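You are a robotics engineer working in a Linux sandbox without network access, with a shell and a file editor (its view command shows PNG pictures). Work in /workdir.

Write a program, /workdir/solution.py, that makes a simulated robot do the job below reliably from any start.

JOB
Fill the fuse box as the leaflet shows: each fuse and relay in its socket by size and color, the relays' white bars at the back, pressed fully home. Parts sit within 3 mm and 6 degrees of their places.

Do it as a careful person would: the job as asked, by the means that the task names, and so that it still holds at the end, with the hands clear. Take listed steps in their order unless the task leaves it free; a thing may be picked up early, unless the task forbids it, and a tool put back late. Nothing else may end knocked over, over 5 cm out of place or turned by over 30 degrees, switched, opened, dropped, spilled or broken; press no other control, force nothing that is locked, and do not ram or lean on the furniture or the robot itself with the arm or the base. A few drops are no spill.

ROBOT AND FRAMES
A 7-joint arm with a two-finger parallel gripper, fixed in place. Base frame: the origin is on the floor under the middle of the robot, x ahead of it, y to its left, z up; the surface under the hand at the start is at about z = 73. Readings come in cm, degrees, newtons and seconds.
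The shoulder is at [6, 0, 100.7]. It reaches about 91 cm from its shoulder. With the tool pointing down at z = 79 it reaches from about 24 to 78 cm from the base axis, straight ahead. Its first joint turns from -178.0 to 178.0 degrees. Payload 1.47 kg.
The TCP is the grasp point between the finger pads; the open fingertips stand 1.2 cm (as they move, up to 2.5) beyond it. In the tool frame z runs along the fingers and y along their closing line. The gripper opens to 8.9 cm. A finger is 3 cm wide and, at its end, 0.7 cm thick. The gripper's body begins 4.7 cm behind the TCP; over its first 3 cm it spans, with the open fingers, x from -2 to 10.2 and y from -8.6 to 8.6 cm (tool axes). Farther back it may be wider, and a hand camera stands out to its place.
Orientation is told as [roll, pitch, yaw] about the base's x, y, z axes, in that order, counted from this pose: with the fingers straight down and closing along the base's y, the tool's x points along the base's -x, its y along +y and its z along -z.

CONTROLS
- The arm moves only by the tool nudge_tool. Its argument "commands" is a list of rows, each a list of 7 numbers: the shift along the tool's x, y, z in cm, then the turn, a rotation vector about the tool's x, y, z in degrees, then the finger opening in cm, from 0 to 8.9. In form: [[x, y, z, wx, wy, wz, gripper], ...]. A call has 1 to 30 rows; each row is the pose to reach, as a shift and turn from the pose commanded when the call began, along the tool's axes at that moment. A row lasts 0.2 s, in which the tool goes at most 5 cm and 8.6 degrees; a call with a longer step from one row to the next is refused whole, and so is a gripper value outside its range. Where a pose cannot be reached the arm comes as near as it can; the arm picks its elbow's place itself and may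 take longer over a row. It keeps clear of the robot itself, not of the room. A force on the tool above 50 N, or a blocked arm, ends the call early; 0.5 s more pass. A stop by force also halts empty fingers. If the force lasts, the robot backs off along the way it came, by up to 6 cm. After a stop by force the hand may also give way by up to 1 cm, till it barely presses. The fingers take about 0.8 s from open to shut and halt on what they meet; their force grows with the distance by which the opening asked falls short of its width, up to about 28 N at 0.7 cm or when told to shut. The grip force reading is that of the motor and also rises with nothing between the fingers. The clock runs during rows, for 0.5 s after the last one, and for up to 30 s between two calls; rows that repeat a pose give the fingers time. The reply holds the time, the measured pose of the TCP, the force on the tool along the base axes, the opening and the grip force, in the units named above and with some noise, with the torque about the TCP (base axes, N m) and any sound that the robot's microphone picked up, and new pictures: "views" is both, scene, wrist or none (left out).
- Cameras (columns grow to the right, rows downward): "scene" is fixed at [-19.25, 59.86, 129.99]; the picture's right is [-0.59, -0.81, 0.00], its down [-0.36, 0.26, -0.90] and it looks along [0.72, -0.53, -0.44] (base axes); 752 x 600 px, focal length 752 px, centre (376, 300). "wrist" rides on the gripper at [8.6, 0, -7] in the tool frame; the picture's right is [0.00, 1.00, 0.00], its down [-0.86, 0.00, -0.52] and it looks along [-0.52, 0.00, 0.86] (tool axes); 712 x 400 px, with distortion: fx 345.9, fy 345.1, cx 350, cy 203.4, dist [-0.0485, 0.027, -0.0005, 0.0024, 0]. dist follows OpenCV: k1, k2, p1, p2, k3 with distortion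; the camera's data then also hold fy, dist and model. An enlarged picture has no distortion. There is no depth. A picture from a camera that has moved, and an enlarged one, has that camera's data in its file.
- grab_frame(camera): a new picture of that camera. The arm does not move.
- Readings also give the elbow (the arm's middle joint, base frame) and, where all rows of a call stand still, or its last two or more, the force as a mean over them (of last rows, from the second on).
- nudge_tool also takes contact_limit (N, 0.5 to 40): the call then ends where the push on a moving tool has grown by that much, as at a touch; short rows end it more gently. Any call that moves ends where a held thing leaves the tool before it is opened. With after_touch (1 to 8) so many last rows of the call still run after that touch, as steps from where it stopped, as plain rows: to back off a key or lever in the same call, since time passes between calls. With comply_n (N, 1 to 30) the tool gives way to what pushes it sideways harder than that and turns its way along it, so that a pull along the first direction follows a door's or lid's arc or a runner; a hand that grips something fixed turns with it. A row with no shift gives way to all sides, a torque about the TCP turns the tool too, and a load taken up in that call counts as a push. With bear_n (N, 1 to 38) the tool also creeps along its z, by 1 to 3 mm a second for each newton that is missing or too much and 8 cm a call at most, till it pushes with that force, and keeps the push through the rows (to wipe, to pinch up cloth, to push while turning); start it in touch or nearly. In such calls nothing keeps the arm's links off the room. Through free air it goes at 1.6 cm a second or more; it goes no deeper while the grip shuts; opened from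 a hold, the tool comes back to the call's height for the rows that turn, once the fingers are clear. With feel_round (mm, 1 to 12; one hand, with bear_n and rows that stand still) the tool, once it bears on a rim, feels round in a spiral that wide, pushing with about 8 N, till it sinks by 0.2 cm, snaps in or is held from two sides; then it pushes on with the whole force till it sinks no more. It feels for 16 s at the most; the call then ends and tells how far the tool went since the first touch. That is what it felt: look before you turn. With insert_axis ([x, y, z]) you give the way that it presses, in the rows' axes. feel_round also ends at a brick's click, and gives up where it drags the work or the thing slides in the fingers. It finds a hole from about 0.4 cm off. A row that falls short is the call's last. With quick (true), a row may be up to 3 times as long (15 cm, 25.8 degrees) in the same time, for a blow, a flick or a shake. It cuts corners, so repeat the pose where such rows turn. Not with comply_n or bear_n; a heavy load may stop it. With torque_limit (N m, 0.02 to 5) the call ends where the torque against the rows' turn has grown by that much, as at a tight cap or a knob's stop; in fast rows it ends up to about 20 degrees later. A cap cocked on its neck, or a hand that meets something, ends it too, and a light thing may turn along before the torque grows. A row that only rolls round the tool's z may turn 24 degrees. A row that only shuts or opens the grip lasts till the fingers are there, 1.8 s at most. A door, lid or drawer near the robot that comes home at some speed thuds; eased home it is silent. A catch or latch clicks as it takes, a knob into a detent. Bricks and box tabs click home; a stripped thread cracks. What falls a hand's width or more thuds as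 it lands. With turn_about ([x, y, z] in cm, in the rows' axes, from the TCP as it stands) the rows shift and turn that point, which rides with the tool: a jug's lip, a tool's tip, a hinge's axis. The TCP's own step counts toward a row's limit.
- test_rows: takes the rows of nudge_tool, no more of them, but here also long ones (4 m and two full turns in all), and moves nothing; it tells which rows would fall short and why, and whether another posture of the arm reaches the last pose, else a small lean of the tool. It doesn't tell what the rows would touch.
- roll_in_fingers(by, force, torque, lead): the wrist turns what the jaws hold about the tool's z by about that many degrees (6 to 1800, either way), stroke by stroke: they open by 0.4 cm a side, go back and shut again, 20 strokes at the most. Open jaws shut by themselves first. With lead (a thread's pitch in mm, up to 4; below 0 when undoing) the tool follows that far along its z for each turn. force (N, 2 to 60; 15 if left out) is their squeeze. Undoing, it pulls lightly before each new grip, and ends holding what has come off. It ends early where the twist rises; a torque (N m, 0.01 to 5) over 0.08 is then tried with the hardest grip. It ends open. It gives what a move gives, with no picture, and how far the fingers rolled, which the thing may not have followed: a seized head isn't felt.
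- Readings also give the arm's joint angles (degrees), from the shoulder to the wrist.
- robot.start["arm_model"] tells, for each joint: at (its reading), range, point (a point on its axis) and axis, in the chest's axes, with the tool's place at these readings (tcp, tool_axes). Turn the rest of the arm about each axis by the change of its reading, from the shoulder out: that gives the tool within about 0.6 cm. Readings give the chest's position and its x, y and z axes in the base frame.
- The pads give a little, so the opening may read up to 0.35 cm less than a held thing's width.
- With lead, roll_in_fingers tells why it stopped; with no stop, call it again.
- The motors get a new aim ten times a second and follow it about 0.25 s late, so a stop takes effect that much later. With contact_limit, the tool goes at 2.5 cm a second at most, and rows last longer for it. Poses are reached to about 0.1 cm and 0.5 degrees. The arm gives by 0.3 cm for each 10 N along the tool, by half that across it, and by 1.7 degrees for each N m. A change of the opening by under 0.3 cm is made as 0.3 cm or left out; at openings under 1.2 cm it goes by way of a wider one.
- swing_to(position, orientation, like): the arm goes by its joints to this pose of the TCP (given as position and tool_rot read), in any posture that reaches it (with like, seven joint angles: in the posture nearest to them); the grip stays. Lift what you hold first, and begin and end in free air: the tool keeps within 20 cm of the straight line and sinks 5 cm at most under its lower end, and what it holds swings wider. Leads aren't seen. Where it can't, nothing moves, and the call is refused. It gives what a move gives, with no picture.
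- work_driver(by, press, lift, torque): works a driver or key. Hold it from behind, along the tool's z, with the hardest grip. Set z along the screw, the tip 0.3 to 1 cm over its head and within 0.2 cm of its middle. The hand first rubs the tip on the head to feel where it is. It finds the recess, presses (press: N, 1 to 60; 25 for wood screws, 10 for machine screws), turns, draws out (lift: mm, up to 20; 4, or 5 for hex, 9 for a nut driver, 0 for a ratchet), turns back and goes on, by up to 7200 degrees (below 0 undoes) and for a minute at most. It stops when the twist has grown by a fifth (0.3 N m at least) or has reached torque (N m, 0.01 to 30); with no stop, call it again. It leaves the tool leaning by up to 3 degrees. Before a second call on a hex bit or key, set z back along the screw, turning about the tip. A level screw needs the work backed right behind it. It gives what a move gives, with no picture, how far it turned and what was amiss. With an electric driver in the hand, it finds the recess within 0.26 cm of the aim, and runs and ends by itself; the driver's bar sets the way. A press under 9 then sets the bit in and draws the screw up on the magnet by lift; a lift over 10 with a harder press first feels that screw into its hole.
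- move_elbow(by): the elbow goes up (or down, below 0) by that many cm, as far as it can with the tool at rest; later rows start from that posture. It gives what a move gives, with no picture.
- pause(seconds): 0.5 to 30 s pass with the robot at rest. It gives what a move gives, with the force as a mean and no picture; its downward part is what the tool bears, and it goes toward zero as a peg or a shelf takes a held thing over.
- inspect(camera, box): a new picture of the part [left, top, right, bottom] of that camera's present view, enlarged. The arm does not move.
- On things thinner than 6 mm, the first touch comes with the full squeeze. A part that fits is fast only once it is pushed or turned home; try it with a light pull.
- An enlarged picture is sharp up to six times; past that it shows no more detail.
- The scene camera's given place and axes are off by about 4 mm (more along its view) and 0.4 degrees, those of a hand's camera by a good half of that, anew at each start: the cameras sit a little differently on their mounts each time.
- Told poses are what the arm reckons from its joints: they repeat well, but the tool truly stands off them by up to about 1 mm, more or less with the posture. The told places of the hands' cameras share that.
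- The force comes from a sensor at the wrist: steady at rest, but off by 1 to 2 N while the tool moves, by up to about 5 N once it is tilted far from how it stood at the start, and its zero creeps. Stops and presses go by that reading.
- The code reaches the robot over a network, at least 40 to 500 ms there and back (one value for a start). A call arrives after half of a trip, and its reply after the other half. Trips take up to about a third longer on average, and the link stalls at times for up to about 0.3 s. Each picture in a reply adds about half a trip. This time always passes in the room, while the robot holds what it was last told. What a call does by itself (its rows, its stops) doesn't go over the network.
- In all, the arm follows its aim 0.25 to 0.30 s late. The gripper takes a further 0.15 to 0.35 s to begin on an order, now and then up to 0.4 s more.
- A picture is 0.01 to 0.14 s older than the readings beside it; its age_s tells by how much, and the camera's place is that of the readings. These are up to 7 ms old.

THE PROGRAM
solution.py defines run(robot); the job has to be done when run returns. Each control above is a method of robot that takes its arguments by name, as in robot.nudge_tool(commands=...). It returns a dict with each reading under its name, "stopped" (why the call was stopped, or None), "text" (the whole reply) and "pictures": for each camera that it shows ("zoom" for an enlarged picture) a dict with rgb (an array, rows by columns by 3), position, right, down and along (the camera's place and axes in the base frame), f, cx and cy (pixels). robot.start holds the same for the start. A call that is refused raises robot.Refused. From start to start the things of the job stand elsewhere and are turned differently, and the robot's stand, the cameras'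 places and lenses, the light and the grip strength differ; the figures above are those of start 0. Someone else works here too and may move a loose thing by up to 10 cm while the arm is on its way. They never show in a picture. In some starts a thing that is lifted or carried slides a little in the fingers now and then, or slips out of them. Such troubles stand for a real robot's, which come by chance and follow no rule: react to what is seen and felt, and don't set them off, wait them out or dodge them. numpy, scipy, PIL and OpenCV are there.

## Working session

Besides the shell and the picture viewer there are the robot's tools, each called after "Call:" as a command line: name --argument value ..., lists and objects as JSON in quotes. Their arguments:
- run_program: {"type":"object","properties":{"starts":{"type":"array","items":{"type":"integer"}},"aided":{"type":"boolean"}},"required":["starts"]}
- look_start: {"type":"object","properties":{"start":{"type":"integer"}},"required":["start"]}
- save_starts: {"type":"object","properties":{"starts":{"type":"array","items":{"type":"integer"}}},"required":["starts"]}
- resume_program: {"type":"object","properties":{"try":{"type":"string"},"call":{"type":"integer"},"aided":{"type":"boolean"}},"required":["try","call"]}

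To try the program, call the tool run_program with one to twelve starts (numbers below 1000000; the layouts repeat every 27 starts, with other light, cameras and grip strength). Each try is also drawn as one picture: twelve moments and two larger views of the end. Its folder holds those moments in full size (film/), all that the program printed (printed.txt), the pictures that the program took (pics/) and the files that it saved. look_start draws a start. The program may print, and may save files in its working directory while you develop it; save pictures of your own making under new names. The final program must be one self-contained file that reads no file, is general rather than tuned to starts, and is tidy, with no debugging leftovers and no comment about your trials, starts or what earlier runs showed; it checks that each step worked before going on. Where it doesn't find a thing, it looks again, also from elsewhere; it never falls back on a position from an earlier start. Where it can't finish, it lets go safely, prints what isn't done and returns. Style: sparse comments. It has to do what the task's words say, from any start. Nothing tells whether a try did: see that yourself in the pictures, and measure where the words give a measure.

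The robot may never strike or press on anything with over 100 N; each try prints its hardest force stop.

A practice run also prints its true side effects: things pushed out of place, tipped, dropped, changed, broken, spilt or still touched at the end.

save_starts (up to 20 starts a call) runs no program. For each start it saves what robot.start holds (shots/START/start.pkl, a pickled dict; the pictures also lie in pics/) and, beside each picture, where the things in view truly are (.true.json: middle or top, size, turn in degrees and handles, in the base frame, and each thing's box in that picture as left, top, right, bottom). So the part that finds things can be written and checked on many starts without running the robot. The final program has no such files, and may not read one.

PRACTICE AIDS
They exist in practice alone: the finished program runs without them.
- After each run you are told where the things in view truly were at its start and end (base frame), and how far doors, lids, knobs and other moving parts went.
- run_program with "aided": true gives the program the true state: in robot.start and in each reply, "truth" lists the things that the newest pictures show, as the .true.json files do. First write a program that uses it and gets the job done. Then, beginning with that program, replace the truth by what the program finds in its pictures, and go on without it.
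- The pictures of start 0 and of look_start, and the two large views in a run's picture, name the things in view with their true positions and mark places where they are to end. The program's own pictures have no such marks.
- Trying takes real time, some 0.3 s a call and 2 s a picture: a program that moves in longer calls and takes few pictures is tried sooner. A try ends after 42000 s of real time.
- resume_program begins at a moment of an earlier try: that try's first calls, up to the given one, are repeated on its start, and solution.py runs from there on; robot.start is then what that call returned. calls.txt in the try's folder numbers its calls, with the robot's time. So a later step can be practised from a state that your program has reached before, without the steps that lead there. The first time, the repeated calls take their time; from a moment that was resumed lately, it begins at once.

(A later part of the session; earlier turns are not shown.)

Call:
run_program --starts '[217,221,222,227,230,234,237,240]'

```text
start 217: the program ran to its end; ended at 2624 s after 1502 calls; force stops 2, the hardest at 50 N; side effects: none; picture: runs/036_start217/film.png
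truly, at the start (base frame, cm): black large relay middle [44.9, -37.3, 74.4], turned -169.0 degrees; grey large relay middle [67.5, -43.0, 74.4], turned 140.0 degrees; grey large relay middle [63.5, 28.5, 75.5], turned 180.0 degrees; black large relay middle [73.8, 15.8, 74.4], turned -174.0 degrees; blue small relay middle [69.1, -22.7, 75.5], turned 180.0 degrees; black small relay middle [57.9, 31.4, 75.5], turned 90.0 degrees; blue small relay middle [69.1, -34.3, 75.5], turned -90.0 degrees; black small relay middle [86.1, 25.0, 73.8], turned 61.0 degrees; pink cartridge fuse middle [75.1, -27.7, 73.6], turned -33.0 degrees; green cartridge fuse middle [82.5, 31.7, 73.6], turned -146.0 degrees; red cartridge fuse middle [57.9, 37.2, 75.3], turned -90.0 degrees; pink cartridge fuse middle [63.5, 34.3, 75.3], turned 90.0 degrees; yellow cartridge fuse middle [43.7, 17.8, 73.6], turned 84.0 degrees; green cartridge fuse middle [51.8, 4.5, 73.6], turned -40.0 degrees; orange maxi fuse middle [46.8, -30.8, 73.4], turned -77.0 degrees; yellow maxi fuse middle [63.5, -22.7, 75.3], turned -90.0 degrees
truly, at the end (base frame, cm): black large relay middle [70.7, 7.8, 78.0], turned 180.0 degrees; grey large relay middle [70.7, -2.6, 78.0], turned 180.0 degrees; grey large relay middle [70.7, 2.6, 78.0], turned 180.0 degrees; black large relay middle [70.7, -7.8, 78.0], turned -179.0 degrees; blue small relay middle [66.5, 7.8, 78.0], turned 179.0 degrees; black small relay middle [66.5, 2.6, 78.0], turned -179.0 degrees; blue small relay middle [66.5, -2.6, 78.0], turned 180.0 degrees; black small relay middle [66.5, -7.8, 78.0], turned -180.0 degrees; pink cartridge fuse middle [62.7, -1.7, 77.8], turned 179.0 degrees; green cartridge fuse middle [62.7, -8.5, 77.8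], turned 0.0 degrees; red cartridge fuse middle [62.7, 1.7, 77.8], turned 180.0 degrees; pink cartridge fuse middle [62.7, 8.5, 77.8], turned 180.0 degrees; yellow cartridge fuse middle [62.7, -5.1, 77.8], turned 180.0 degrees; green cartridge fuse middle [62.7, 5.1, 77.8], turned 179.0 degrees; orange maxi fuse middle [58.5, -5.1, 77.7], turned 180.0 degrees; yellow maxi fuse middle [58.5, 5.1, 77.7], turned 180.0 degrees
large relay 3 (grey): the way is not clear
large relay 4 (black): the part slipped out of the fingers
cartridge fuse 6 (green): the part slipped out of the fingers
Every socket is filled.

start 221: the program ran to its end; ended at 2460 s after 1449 calls; force stops 3, the hardest at 57 N; side effects: none; picture: runs/036_start221/film.png
truly, at the start (base frame, cm): black large relay middle [59.0, -49.2, 74.4], turned -134.0 degrees; grey large relay middle [63.5, -39.3, 75.5], turned 90.0 degrees; grey large relay middle [63.5, 23.5, 75.5], turned 180.0 degrees; black large relay middle [75.0, 18.0, 74.4], turned -87.0 degrees; blue small relay middle [73.5, -30.5, 73.8], turned 151.0 degrees; black small relay middle [57.9, 26.4, 75.5], turned 90.0 degrees; blue small relay middle [77.1, -37.3, 73.8], turned 151.0 degrees; black small relay middle [83.6, 18.0, 73.8], turned -86.0 degrees; pink cartridge fuse middle [69.1, -33.5, 75.3], turned -180.0 degrees; green cartridge fuse middle [83.7, 38.6, 73.6], turned -102.0 degrees; red cartridge fuse middle [44.3, 17.3, 73.6], turned 68.0 degrees; pink cartridge fuse middle [67.5, 42.9, 73.6], turned -33.0 degrees; yellow cartridge fuse middle [49.3, 7.7, 73.6], turned -123.0 degrees; green cartridge fuse middle [63.5, 17.7, 75.3], turned -90.0 degrees; orange maxi fuse middle [38.2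, -27.3, 73.4], turned -63.0 degrees; yellow maxi fuse middle [59.9, -19.3, 73.8], turned -82.0 degrees
truly, at the end (base frame, cm): black large relay middle [70.7, 2.8, 78.0], turned -180.0 degrees; grey large relay middle [70.7, -7.6, 78.0], turned 180.0 degrees; grey large relay middle [70.7, -2.4, 78.0], turned 180.0 degrees; black large relay middle [70.7, -12.8, 78.0], turned 180.0 degrees; blue small relay middle [66.5, 2.8, 78.0], turned 179.0 degrees; black small relay middle [66.5, -2.4, 78.0], turned 180.0 degrees; blue small relay middle [66.5, -7.6, 78.0], turned 179.0 degrees; black small relay middle [66.5, -12.8, 78.0], turned -180.0 degrees; pink cartridge fuse middle [62.7, 3.5, 77.8], turned -180.0 degrees; green cartridge fuse middle [62.7, -13.5, 77.8], turned 180.0 degrees; red cartridge fuse middle [62.7, -3.3, 77.8], turned -180.0 degrees; pink cartridge fuse middle [62.7, -6.7, 77.7], turned 179.0 degrees; yellow cartridge fuse middle [62.7, -10.1, 77.7], turned -180.0 degrees; green cartridge fuse middle [62.7, 0.1, 77.8], turned 0.0 degrees; orange maxi fuse middle [58.5, -10.1, 77.7], turned -180.0 degrees; yellow maxi fuse middle [58.5, -13.5, 77.7], turned 180.0 degrees
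small relay 1 (blue): the part is no longer where it was
Every socket is filled.

start 222: the program ran to its end; ended at 3115 s after 1972 calls; force stops 1, the hardest at 50 N; side effects: none; picture: runs/036_start222/film.png
truly, at the start (base frame, cm): black large relay middle [44.9, -38.6, 74.4], turned 51.0 degrees; grey large relay middle [54.3, -39.3, 74.4], turned 171.0 degrees; grey large relay middle [58.5, 33.5, 75.5], turned 180.0 degrees; black large relay middle [64.1, 27.7, 75.5], turned 180.0 degrees; blue small relay middle [77.5, -19.4, 73.8], turned 126.0 degrees; black small relay middle [40.0, 20.7, 73.8], turned -66.0 degrees; blue small relay middle [72.4, -36.1, 73.8], turned -139.0 degrees; black small relay middle [64.1, 33.5, 75.5], turned 90.0 degrees; pink cartridge fuse middle [64.0, -29.5, 75.3], turned 4.0 degrees; green cartridge fuse middle [70.6, 43.8, 73.6], turned 146.0 degrees; red cartridge fuse middle [45.9, 36.0, 73.6], turned -50.0 degrees; pink cartridge fuse middle [58.5, 39.3, 75.3], turned 90.0 degrees; yellow cartridge fuse middle [55.4, 17.6, 74.1], turned -97.0 degrees; green cartridge fuse middle [58.8, 21.3, 73.6], turned -105.0 degrees; orange maxi fuse middle [44.6, -30.6, 73.4], turned -40.0 degrees; yellow maxi fuse middle [59.6, -10.8, 73.4], turned 73.0 degrees
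truly, at the end (base frame, cm): black large relay middle [65.7, -2.8, 78.0], turned -180.0 degrees; grey large relay middle [65.7, 2.4, 78.0], turned 180.0 degrees; grey large relay middle [65.7, 7.6, 78.0], turned 180.0 degrees; black large relay middle [65.7, 12.8, 78.0], turned -180.0 degrees; blue small relay middle [61.5, 12.8, 78.0], turned 180.0 degrees; black small relay middle [61.5, -2.8, 78.0], turned -180.0 degrees; blue small relay middle [61.5, 2.4, 78.0], turned 179.0 degrees; black small relay middle [61.5, 7.6, 78.0], turned 180.0 degrees; pink cartridge fuse middle [57.7, 3.3, 77.8], turned 0.0 degrees; green cartridge fuse middle [57.7, -3.5, 77.8], turned 180.0 degrees; red cartridge fuse middle [57.7, 6.7, 77.7], turned -179.0 degrees; pink cartridge fuse middle [57.7, 13.5, 77.8], turned 0.0 degrees; yellow cartridge fuse middle [57.7, -0.1, 77.8], turned 180.0 degrees; green cartridge fuse middle [57.7, 10.1, 77.8], turned -180.0 degrees; orange maxi fuse middle [53.5, 13.5, 77.7], turned 0.0 degrees; yellow maxi fuse middle [53.5, -3.5, 77.7], turned 0.0 degrees
small relay 1 (blue): the part slipped out of the fingers
small relay 3 (blue): the part slipped out of the fingers
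cartridge fuse 2 (green): the part slipped out of the fingers
cartridge fuse 2 (green): the part is no longer where it was
maxi fuse 3 (blue): the part slipped out of the fingers
maxi fuse 6 (yellow): the part slipped out of the fingers
Every socket is filled.

start 227: the program ran to its end; ended at 3296 s after 2011 calls; force stops 1, the hardest at 50 N; side effects: none; picture: runs/036_start227/film.png
truly, at the start (base frame, cm): black large relay middle [43.4, -24.7, 74.4], turned 111.0 degrees; grey large relay middle [63.5, -34.3, 75.5], turned 90.0 degrees; grey large relay middle [55.9, 29.2, 75.5], turned -176.0 degrees; black large relay middle [68.6, 13.5, 74.9], turned 92.0 degrees; blue small relay middle [85.0, -18.7, 73.8], turned -80.0 degrees; black small relay middle [50.1, 31.7, 75.5], turned 94.0 degrees; blue small relay middle [85.3, -24.7, 73.8], turned -161.0 degrees; black small relay middle [72.1, 20.5, 73.8], turned -127.0 degrees; pink cartridge fuse middle [79.2, -21.7, 73.6], turned 177.0 degrees; green cartridge fuse middle [75.0, 31.9, 73.6], turned 137.0 degrees; red cartridge fuse middle [51.1, 41.0, 73.6], turned 77.0 degrees; pink cartridge fuse middle [55.4, 35.0, 75.3], turned 94.0 degrees; yellow cartridge fuse middle [61.6, 13.3, 74.1], turned -73.0 degrees; green cartridge fuse middle [56.3, 23.4, 75.3], turned -86.0 degrees; orange maxi fuse middle [57.9, -31.4, 75.3], turned -90.0 degrees; yellow maxi fuse middle [65.7, -15.1, 73.7], turned -72.0 degrees
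truly, at the end (base frame, cm): black large relay middle [70.7, 7.8, 78.0], turned -180.0 degrees; grey large relay middle [70.7, 2.6, 78.0], turned 180.0 degrees; grey large relay middle [70.7, -2.6, 78.0], turned 180.0 degrees; black large relay middle [70.7, -7.8, 78.0], turned 180.0 degrees; blue small relay middle [66.5, -2.6, 78.0], turned 180.0 degrees; black small relay middle [66.5, 2.6, 78.0], turned -179.0 degrees; blue small relay middle [66.5, 7.8, 78.0], turned 179.0 degrees; black small relay middle [66.5, -7.8, 78.0], turned -180.0 degrees; pink cartridge fuse middle [62.7, -1.7, 77.8], turned 179.0 degrees; green cartridge fuse middle [62.7, -8.5, 77.8], turned -179.0 degrees; red cartridge fuse middle [62.7, 1.7, 77.8], turned 180.0 degrees; pink cartridge fuse middle [62.7, 8.5, 77.8], turned 180.0 degrees; yellow cartridge fuse middle [62.7, -5.1, 77.7], turned 180.0 degrees; green cartridge fuse middle [62.7, 5.1, 77.8], turned 0.0 degrees; orange maxi fuse middle [58.5, 8.5, 77.7], turned 180.0 degrees; yellow maxi fuse middle [58.5, 5.1, 77.7], turned 180.0 degrees
small relay 1 (blue): the part slipped out of the fingers
small relay 3 (blue): the part slipped out of the fingers
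cartridge fuse 3 (red): the part slipped out of the fingers
maxi fuse 4 (green): the part was wedged in its tray
maxi fuse 4 (green): the part slipped out of the fingers
Every socket is filled.

start 230: the program ran to its end; ended at 2481 s after 1306 calls; force stops 2, the hardest at 50 N; side effects: none; picture: runs/036_start230/film.png
truly, at the start (base frame, cm): black large relay middle [62.9, -47.2, 75.5], turned 180.0 degrees; grey large relay middle [68.5, -44.3, 75.5], turned 90.0 degrees; grey large relay middle [68.5, 18.5, 75.5], turned 180.0 degrees; black large relay middle [74.1, 12.7, 75.5], turned 180.0 degrees; blue small relay middle [80.0, -25.2, 73.8], turned 91.0 degrees; black small relay middle [51.6, 13.9, 73.8], turned -9.0 degrees; blue small relay middle [80.1, -41.5, 73.8], turned 132.0 degrees; black small relay middle [80.8, 21.0, 73.8], turned 5.0 degrees; pink cartridge fuse middle [74.1, -38.5, 75.3], turned 180.0 degrees; green cartridge fuse middle [80.3, 29.1, 73.6], turned -13.0 degrees; red cartridge fuse middle [58.9, 35.7, 73.6], turned 53.0 degrees; pink cartridge fuse middle [71.0, 32.9, 73.6], turned -145.0 degrees; yellow cartridge fuse middle [46.8, -2.1, 73.6], turned -17.0 degrees; green cartridge fuse middle [68.5, 12.7, 75.3], turned -90.0 degrees; orange maxi fuse middle [62.9, -41.4, 75.3], turned -90.0 degrees; yellow maxi fuse middle [65.5, -22.9, 73.9], turned 90.0 degrees
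truly, at the end (base frame, cm): black large relay middle [75.7, -17.8, 78.0], turned 180.0 degrees; grey large relay middle [75.7, -12.6, 78.0], turned 180.0 degrees; grey large relay middle [75.7, -7.4, 78.0], turned -180.0 degrees; black large relay middle [75.7, -2.2, 78.0], turned 180.0 degrees; blue small relay middle [71.5, -2.2, 78.0], turned -180.0 degrees; black small relay middle [71.5, -7.4, 78.0], turned 180.0 degrees; blue small relay middle [71.5, -12.6, 78.0], turned -179.0 degrees; black small relay middle [71.5, -17.8, 78.0], turned -180.0 degrees; pink cartridge fuse middle [67.7, -1.5, 77.8], turned 180.0 degrees; green cartridge fuse middle [67.7, -18.5, 77.8], turned 180.0 degrees; red cartridge fuse middle [67.7, -8.3, 77.8], turned -180.0 degrees; pink cartridge fuse middle [67.7, -11.7, 77.8], turned -179.0 degrees; yellow cartridge fuse middle [67.7, -15.1, 77.7], turned 180.0 degrees; green cartridge fuse middle [67.7, -4.9, 77.8], turned 0.0 degrees; orange maxi fuse middle [63.5, -1.5, 77.7], turned 0.0 degrees; yellow maxi fuse middle [63.5, -4.9, 77.7], turned 180.0 degrees
Every socket is filled.

start 234: the program ran to its end; ended at 2530 s after 1527 calls; force stops 1, the hardest at 50 N; side effects: none; picture: runs/036_start234/film.png
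truly, at the start (base frame, cm): black large relay middle [62.1, -42.0, 75.5], turned -179.0 degrees; grey large relay middle [67.7, -39.0, 75.5], turned 91.0 degrees; grey large relay middle [68.5, 28.5, 75.5], turned 180.0 degrees; black large relay middle [90.0, 17.7, 74.4], turned -95.0 degrees; blue small relay middle [76.4, -17.7, 73.8], turned 42.0 degrees; black small relay middle [60.5, 28.2, 75.6], turned 0.0 degrees; blue small relay middle [82.3, -31.3, 73.8], turned 157.0 degrees; black small relay middle [83.0, 30.7, 73.8], turned -111.0 degrees; pink cartridge fuse middle [84.6, -17.0, 73.6], turned -48.0 degrees; green cartridge fuse middle [80.6, 36.5, 73.6], turned 111.0 degrees; red cartridge fuse middle [49.0, 25.1, 73.6], turned 111.0 degrees; pink cartridge fuse middle [65.6, 47.1, 73.6], turned 79.0 degrees; yellow cartridge fuse middle [56.6, 14.2, 73.6], turned 132.0 degrees; green cartridge fuse middle [68.5, 22.7, 75.3], turned -90.0 degrees; orange maxi fuse middle [62.1, -36.2, 75.3], turned -89.0 degrees; yellow maxi fuse middle [66.6, -20.3, 73.4], turned -179.0 degrees
truly, at the end (base frame, cm): black large relay middle [75.7, 7.8, 78.0], turned -180.0 degrees; grey large relay middle [75.7, -2.6, 78.0], turned 180.0 degrees; grey large relay middle [75.7, 2.6, 78.0], turned 180.0 degrees; black large relay middle [75.7, -7.8, 78.0], turned -180.0 degrees; blue small relay middle [71.5, -2.6, 78.0], turned -180.0 degrees; black small relay middle [71.5, 2.6, 78.0], turned 180.0 degrees; blue small relay middle [71.5, 7.8, 78.0], turned -180.0 degrees; black small relay middle [71.5, -7.8, 78.0], turned -180.0 degrees; pink cartridge fuse middle [67.7, 8.5, 77.8], turned 0.0 degrees; green cartridge fuse middle [67.7, -8.5, 77.8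], turned 179.0 degrees; red cartridge fuse middle [67.7, 1.7, 77.8], turned 179.0 degrees; pink cartridge fuse middle [67.7, -1.7, 77.8], turned 180.0 degrees; yellow cartridge fuse middle [67.7, -5.1, 77.7], turned 180.0 degrees; green cartridge fuse middle [67.7, 5.1, 77.8], turned 0.0 degrees; orange maxi fuse middle [63.5, 8.5, 77.7], turned 180.0 degrees; yellow maxi fuse middle [63.5, -8.5, 77.7], turned 180.0 degrees
small relay 2 (black): the part was wedged in its tray
Every socket is filled.

start 237: the program ran to its end; ended at 2482 s after 1456 calls; force stops 3, the hardest at 50 N; side effects: none; picture: runs/036_start237/film.png
truly, at the start (base frame, cm): black large relay middle [49.6, -40.8, 74.4], turned -6.0 degrees; grey large relay middle [62.4, -36.1, 75.5], turned 93.0 degrees; grey large relay middle [58.5, 28.5, 75.5], turned 180.0 degrees; black large relay middle [75.6, 23.2, 74.4], turned -68.0 degrees; blue small relay middle [67.3, -24.2, 75.5], turned -177.0 degrees; black small relay middle [41.5, 22.5, 73.8], turned 160.0 degrees; blue small relay middle [72.2, -36.2, 73.8], turned 29.0 degrees; black small relay middle [79.2, 27.5, 73.8], turned -89.0 degrees; pink cartridge fuse middle [67.6, -30.0, 75.3], turned -177.0 degrees; green cartridge fuse middle [76.1, 33.7, 73.6], turned 11.0 degrees; red cartridge fuse middle [62.4, 43.9, 73.6], turned -7.0 degrees; pink cartridge fuse middle [58.5, 34.3, 75.3], turned 90.0 degrees; yellow cartridge fuse middle [52.9, 19.8, 75.3], turned -90.0 degrees; green cartridge fuse middle [73.3, 8.2, 73.6], turned -57.0 degrees; orange maxi fuse middle [48.2, -32.6, 73.4], turned -86.0 degrees; yellow maxi fuse middle [61.7, -24.5, 75.3], turned -87.0 degrees
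truly, at the end (base frame, cm): black large relay middle [65.7, 7.8, 78.0], turned 180.0 degrees; grey large relay middle [65.7, -2.6, 78.0], turned -180.0 degrees; grey large relay middle [65.7, 2.6, 78.0], turned -180.0 degrees; black large relay middle [65.7, -7.8, 78.0], turned 180.0 degrees; blue small relay middle [61.5, 7.8, 78.0], turned -180.0 degrees; black small relay middle [61.5, 2.6, 77.9], turned 180.0 degrees; blue small relay middle [61.5, -2.6, 78.0], turned 180.0 degrees; black small relay middle [61.5, -7.8, 78.0], turned 180.0 degrees; pink cartridge fuse middle [57.7, -1.7, 77.8], turned 180.0 degrees; green cartridge fuse middle [57.7, -8.5, 77.8], turned -180.0 degrees; red cartridge fuse middle [57.7, 1.7, 77.8], turned 180.0 degrees; pink cartridge fuse middle [57.7, 8.5, 77.8], turned -179.0 degrees; yellow cartridge fuse middle [57.7, -5.1, 77.8], turned 0.0 degrees; green cartridge fuse middle [57.7, 5.1, 77.8], turned -180.0 degrees; orange maxi fuse middle [53.5, 8.5, 77.7], turned 0.0 degrees; yellow maxi fuse middle [53.5, 5.1, 77.7], turned 180.0 degrees
small relay 4 (black): the hand met something on its way down
small relay 4 (black): the part is no longer where it was
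Every socket is filled.

start 240: the program ran to its end; ended at 2606 s after 1597 calls; force stops 3, the hardest at 56 N; side effects: none; picture: runs/036_start240/film.png
truly, at the start (base frame, cm): black large relay middle [45.7, -41.9, 74.4], turned -124.0 degrees; grey large relay middle [74.1, -47.1, 74.4], turned -92.0 degrees; grey large relay middle [63.5, 28.5, 75.5], turned 180.0 degrees; black large relay middle [78.7, 25.6, 74.4], turned -144.0 degrees; blue small relay middle [70.8, -20.2, 73.8], turned -110.0 degrees; black small relay middle [46.8, 20.9, 73.8], turned -166.0 degrees; blue small relay middle [74.8, -36.0, 73.8], turned 15.0 degrees; black small relay middle [77.0, 33.3, 73.8], turned 146.0 degrees; pink cartridge fuse middle [80.8, -29.0, 73.6], turned 76.0 degrees; green cartridge fuse middle [69.1, 34.3, 75.3], turned 90.0 degrees; red cartridge fuse middle [49.1, 37.7, 73.6], turned -167.0 degrees; pink cartridge fuse middle [63.5, 34.3, 75.3], turned 90.0 degrees; yellow cartridge fuse middle [57.9, 19.8, 75.3], turned -90.0 degrees; green cartridge fuse middle [65.5, 15.8, 73.6], turned -54.0 degrees; orange maxi fuse middle [50.6, -34.7, 75.4], turned 86.0 degrees; yellow maxi fuse middle [58.6, -21.9, 75.3], turned -94.0 degrees
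truly, at the end (base frame, cm): black large relay middle [70.7, 7.8, 78.0], turned -180.0 degrees; grey large relay middle [70.7, -2.6, 78.0], turned 180.0 degrees; grey large relay middle [70.7, 2.6, 78.0], turned -180.0 degrees; black large relay middle [70.7, -7.8, 78.0], turned 180.0 degrees; blue small relay middle [66.5, -2.6, 78.0], turned -180.0 degrees; black small relay middle [66.5, 2.6, 78.0], turned -180.0 degrees; blue small relay middle [66.5, 7.8, 78.0], turned 180.0 degrees; black small relay middle [66.5, -7.8, 77.9], turned -179.0 degrees; pink cartridge fuse middle [62.7, -1.7, 77.8], turned 180.0 degrees; green cartridge fuse middle [62.7, 5.1, 77.8], turned -180.0 degrees; red cartridge fuse middle [62.7, 1.7, 77.8], turned 179.0 degrees; pink cartridge fuse middle [62.7, 8.5, 77.8], turned -180.0 degrees; yellow cartridge fuse middle [62.7, -5.1, 77.8], turned -1.0 degrees; green cartridge fuse middle [62.7, -8.5, 77.8], turned 179.0 degrees; orange maxi fuse middle [58.5, -5.1, 77.7], turned 180.0 degrees; yellow maxi fuse middle [58.5, 5.1, 77.7], turned 180.0 degrees
large relay 1 (black): the part is no longer where it was
maxi fuse 1 (orange): the part was wedged in its tray
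Every socket is filled.
```

```bash
cd /workdir/dev; cp ../solution.py final_v7.py; python ends.py 036
```

```text
(no output)
```

View /workdir/v/a.jpg

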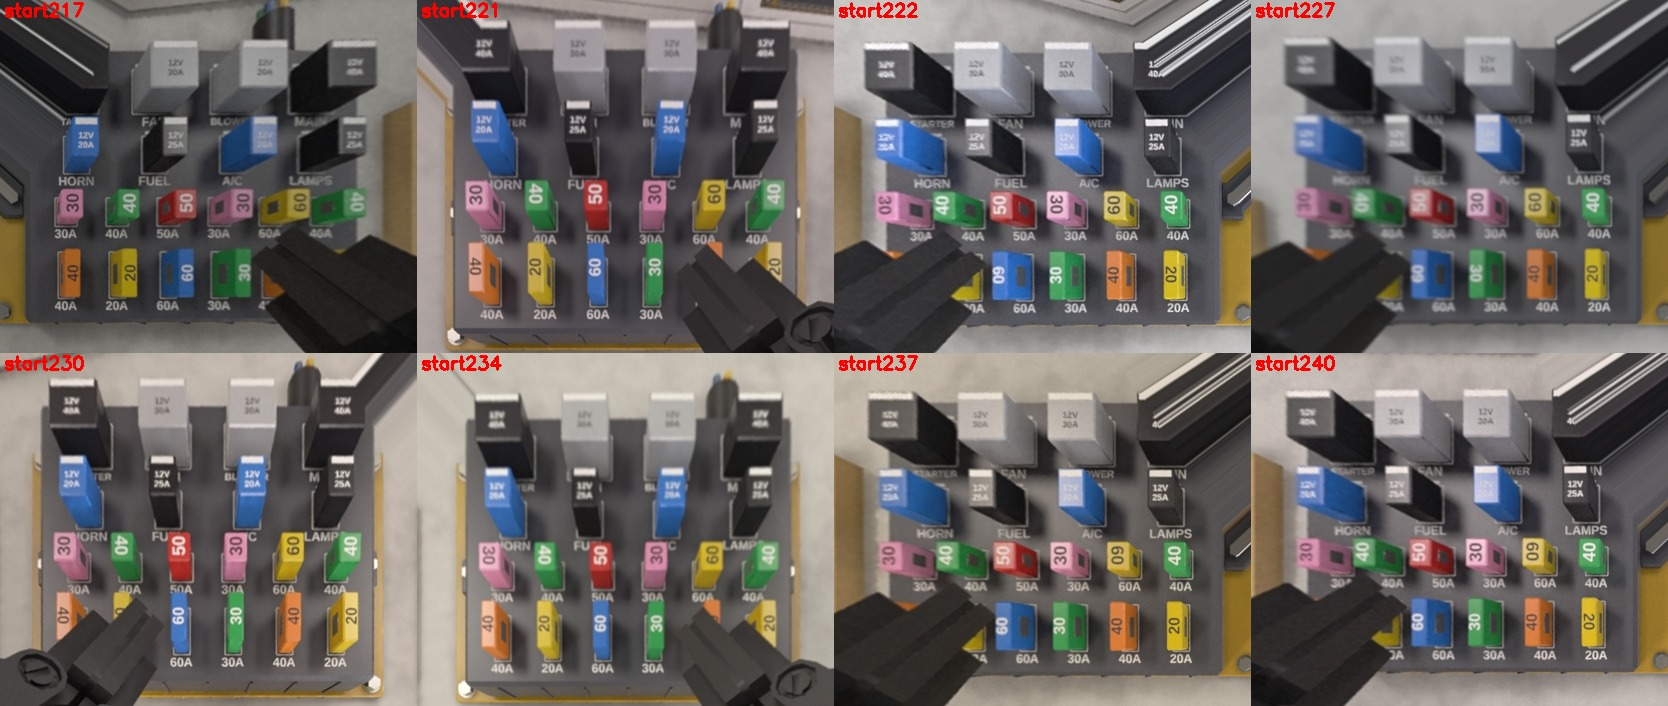

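View /workdir/v/b.jpg

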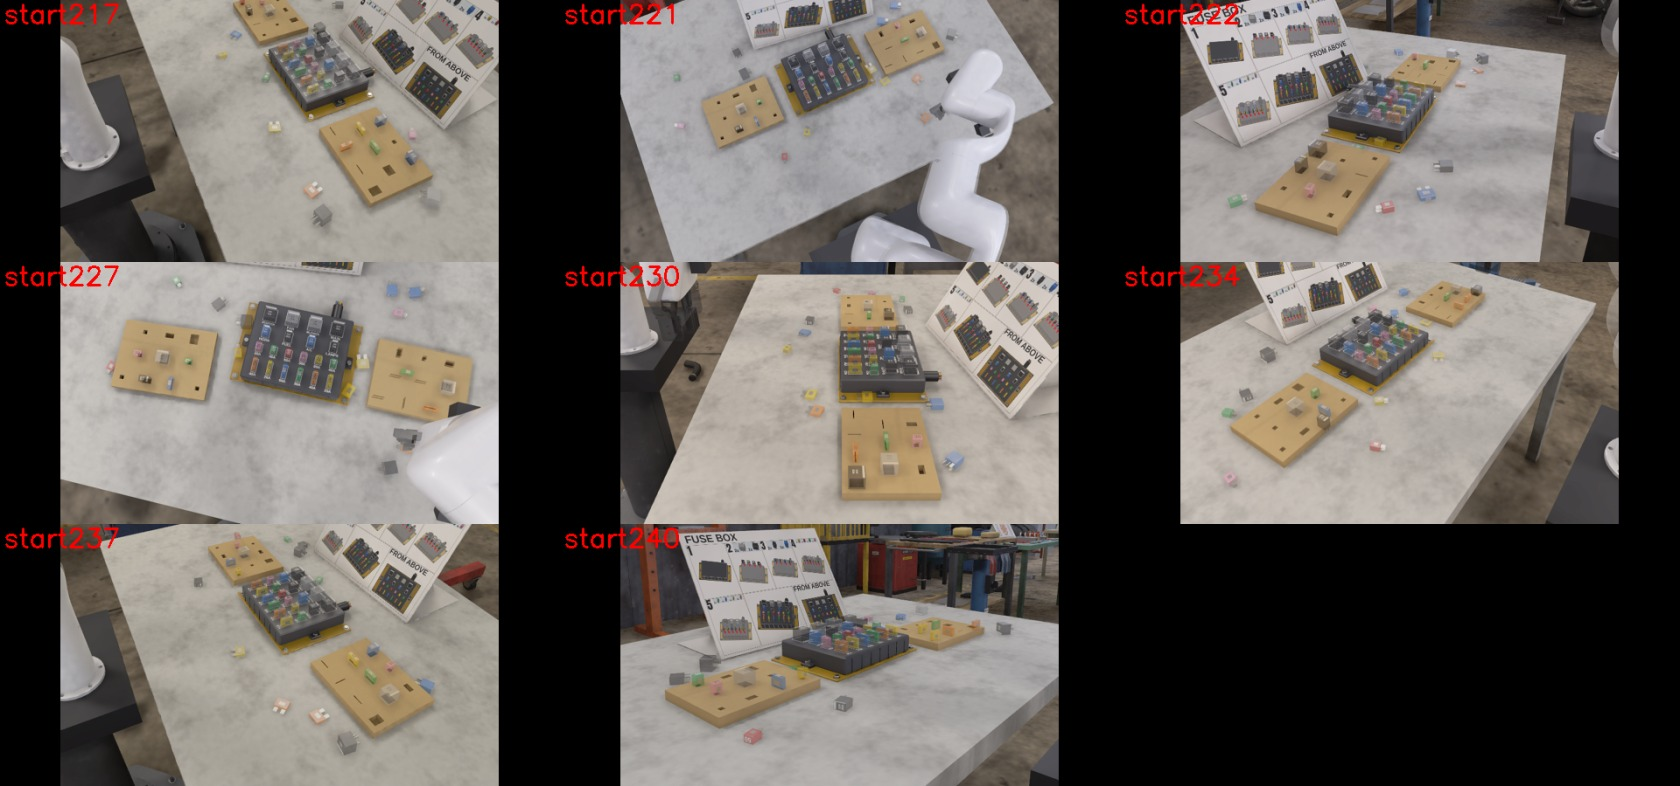

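```bash
cd /workdir; ls runs/036_start217 runs/036_start217/film; cat dev/ends.py; cat dev/around.py; python -c "
from PIL import Image
print(Image.open('runs/036_start217/film.png').size)"
```

```text
runs/036_start217:
calls.txt
film
film.png
pics
printed.txt
solution.py

runs/036_start217/film:
00_0s.png
01_45s.png
02_120s.png
03_209s.png
04_346s.png
05_694s.png
06_856s.png
07_1171s.png
08_1456s.png
09_1791s.png
10_2448s.png
11_2624s.png
from st import *
import json
ims=[];sc=[]
for d in sorted(glob.glob(f'/workdir/runs/{sys.argv[1]}_*')):
    P=sorted(glob.glob(d+'/pics/*_wrist.png'),key=lambda p:int(os.path.basename(p).split('_')[0]))
    if os.path.exists(d+'/log.txt'):
        n=[int(l.split()[1]) for l in open(d+'/log.txt') if l.startswith('END') and 'leaf' not in l][0];P=[c[3]['pictures']['wrist']['file'] for c in calls(d,False)[1:n+1] if c[1]=='grab_frame']
    P=P[-3:]
    V=[]
    for p in P:
        t=json.load(open(p[:-3]+'json'));t['rgb']=np.ascontiguousarray(cv2.imread(p)[...,::-1]);V.append(t)
    if 'position' not in V[0]: print(V[0].keys())
    t=min(V,key=lambda t:t['position'][0]);v=View(t)
    c=v.on_plane([v.centre+(0,48)],78.5)[0]
    A=np.array([np.eye(3)-np.outer(u,u) for u in [View(t).T[:3,:3]@turn(X,8)@Z for t in V]]);c=np.linalg.solve(A.sum(0),sum(a@np.array(t['position']) for a,t in zip(A,V)))
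    im=np.ascontiguousarray(v.sample(sheet(flat_pose(c[0],c[1],78.5,180),(11,13),16)).astype('u1'))
    cv2.putText(im,d.split('_')[-1],(4,16),0,0.6,(255,0,0),2);ims.append(im)
    F=sorted(glob.glob(d+'/film/*.png'));a,b=(cv2.imread(f)[100:520,:,::-1] for f in (F[0],F[-1]))
    m=np.ascontiguousarray((a//2+b//2));cv2.putText(m,d.split('_')[-1],(4,26),0,1,(255,0,0),2);sc.append(m)
save(ims,4);save(sc,3,560,'b')
from st import *
run,which=sys.argv[1],int(sys.argv[2])
P=sorted(glob.glob(f'/workdir/runs/{run}/pics/*.png'),key=lambda p:int(os.path.basename(p).split('_')[0]))
s=''.join('w' if 'wrist' in p else 'z' for p in P)
import re
M=list(re.finditer('w{12,}',s));print([(os.path.basename(P[m.start()]),len(m.group())) for m in M])
m=M[which];sel=P[m.start()-int(sys.argv[3]):m.start()]+[P[m.start()+7]]+P[m.end():m.end()+int(sys.argv[4])]
ims=[]
for p in sel:
    im=np.ascontiguousarray(cv2.imread(p)[...,::-1]);cv2.putText(im,os.path.basename(p),(4,26),0,1,(255,0,0),2);ims.append(im)
save(ims,4,420)
(1280, 1000)
```

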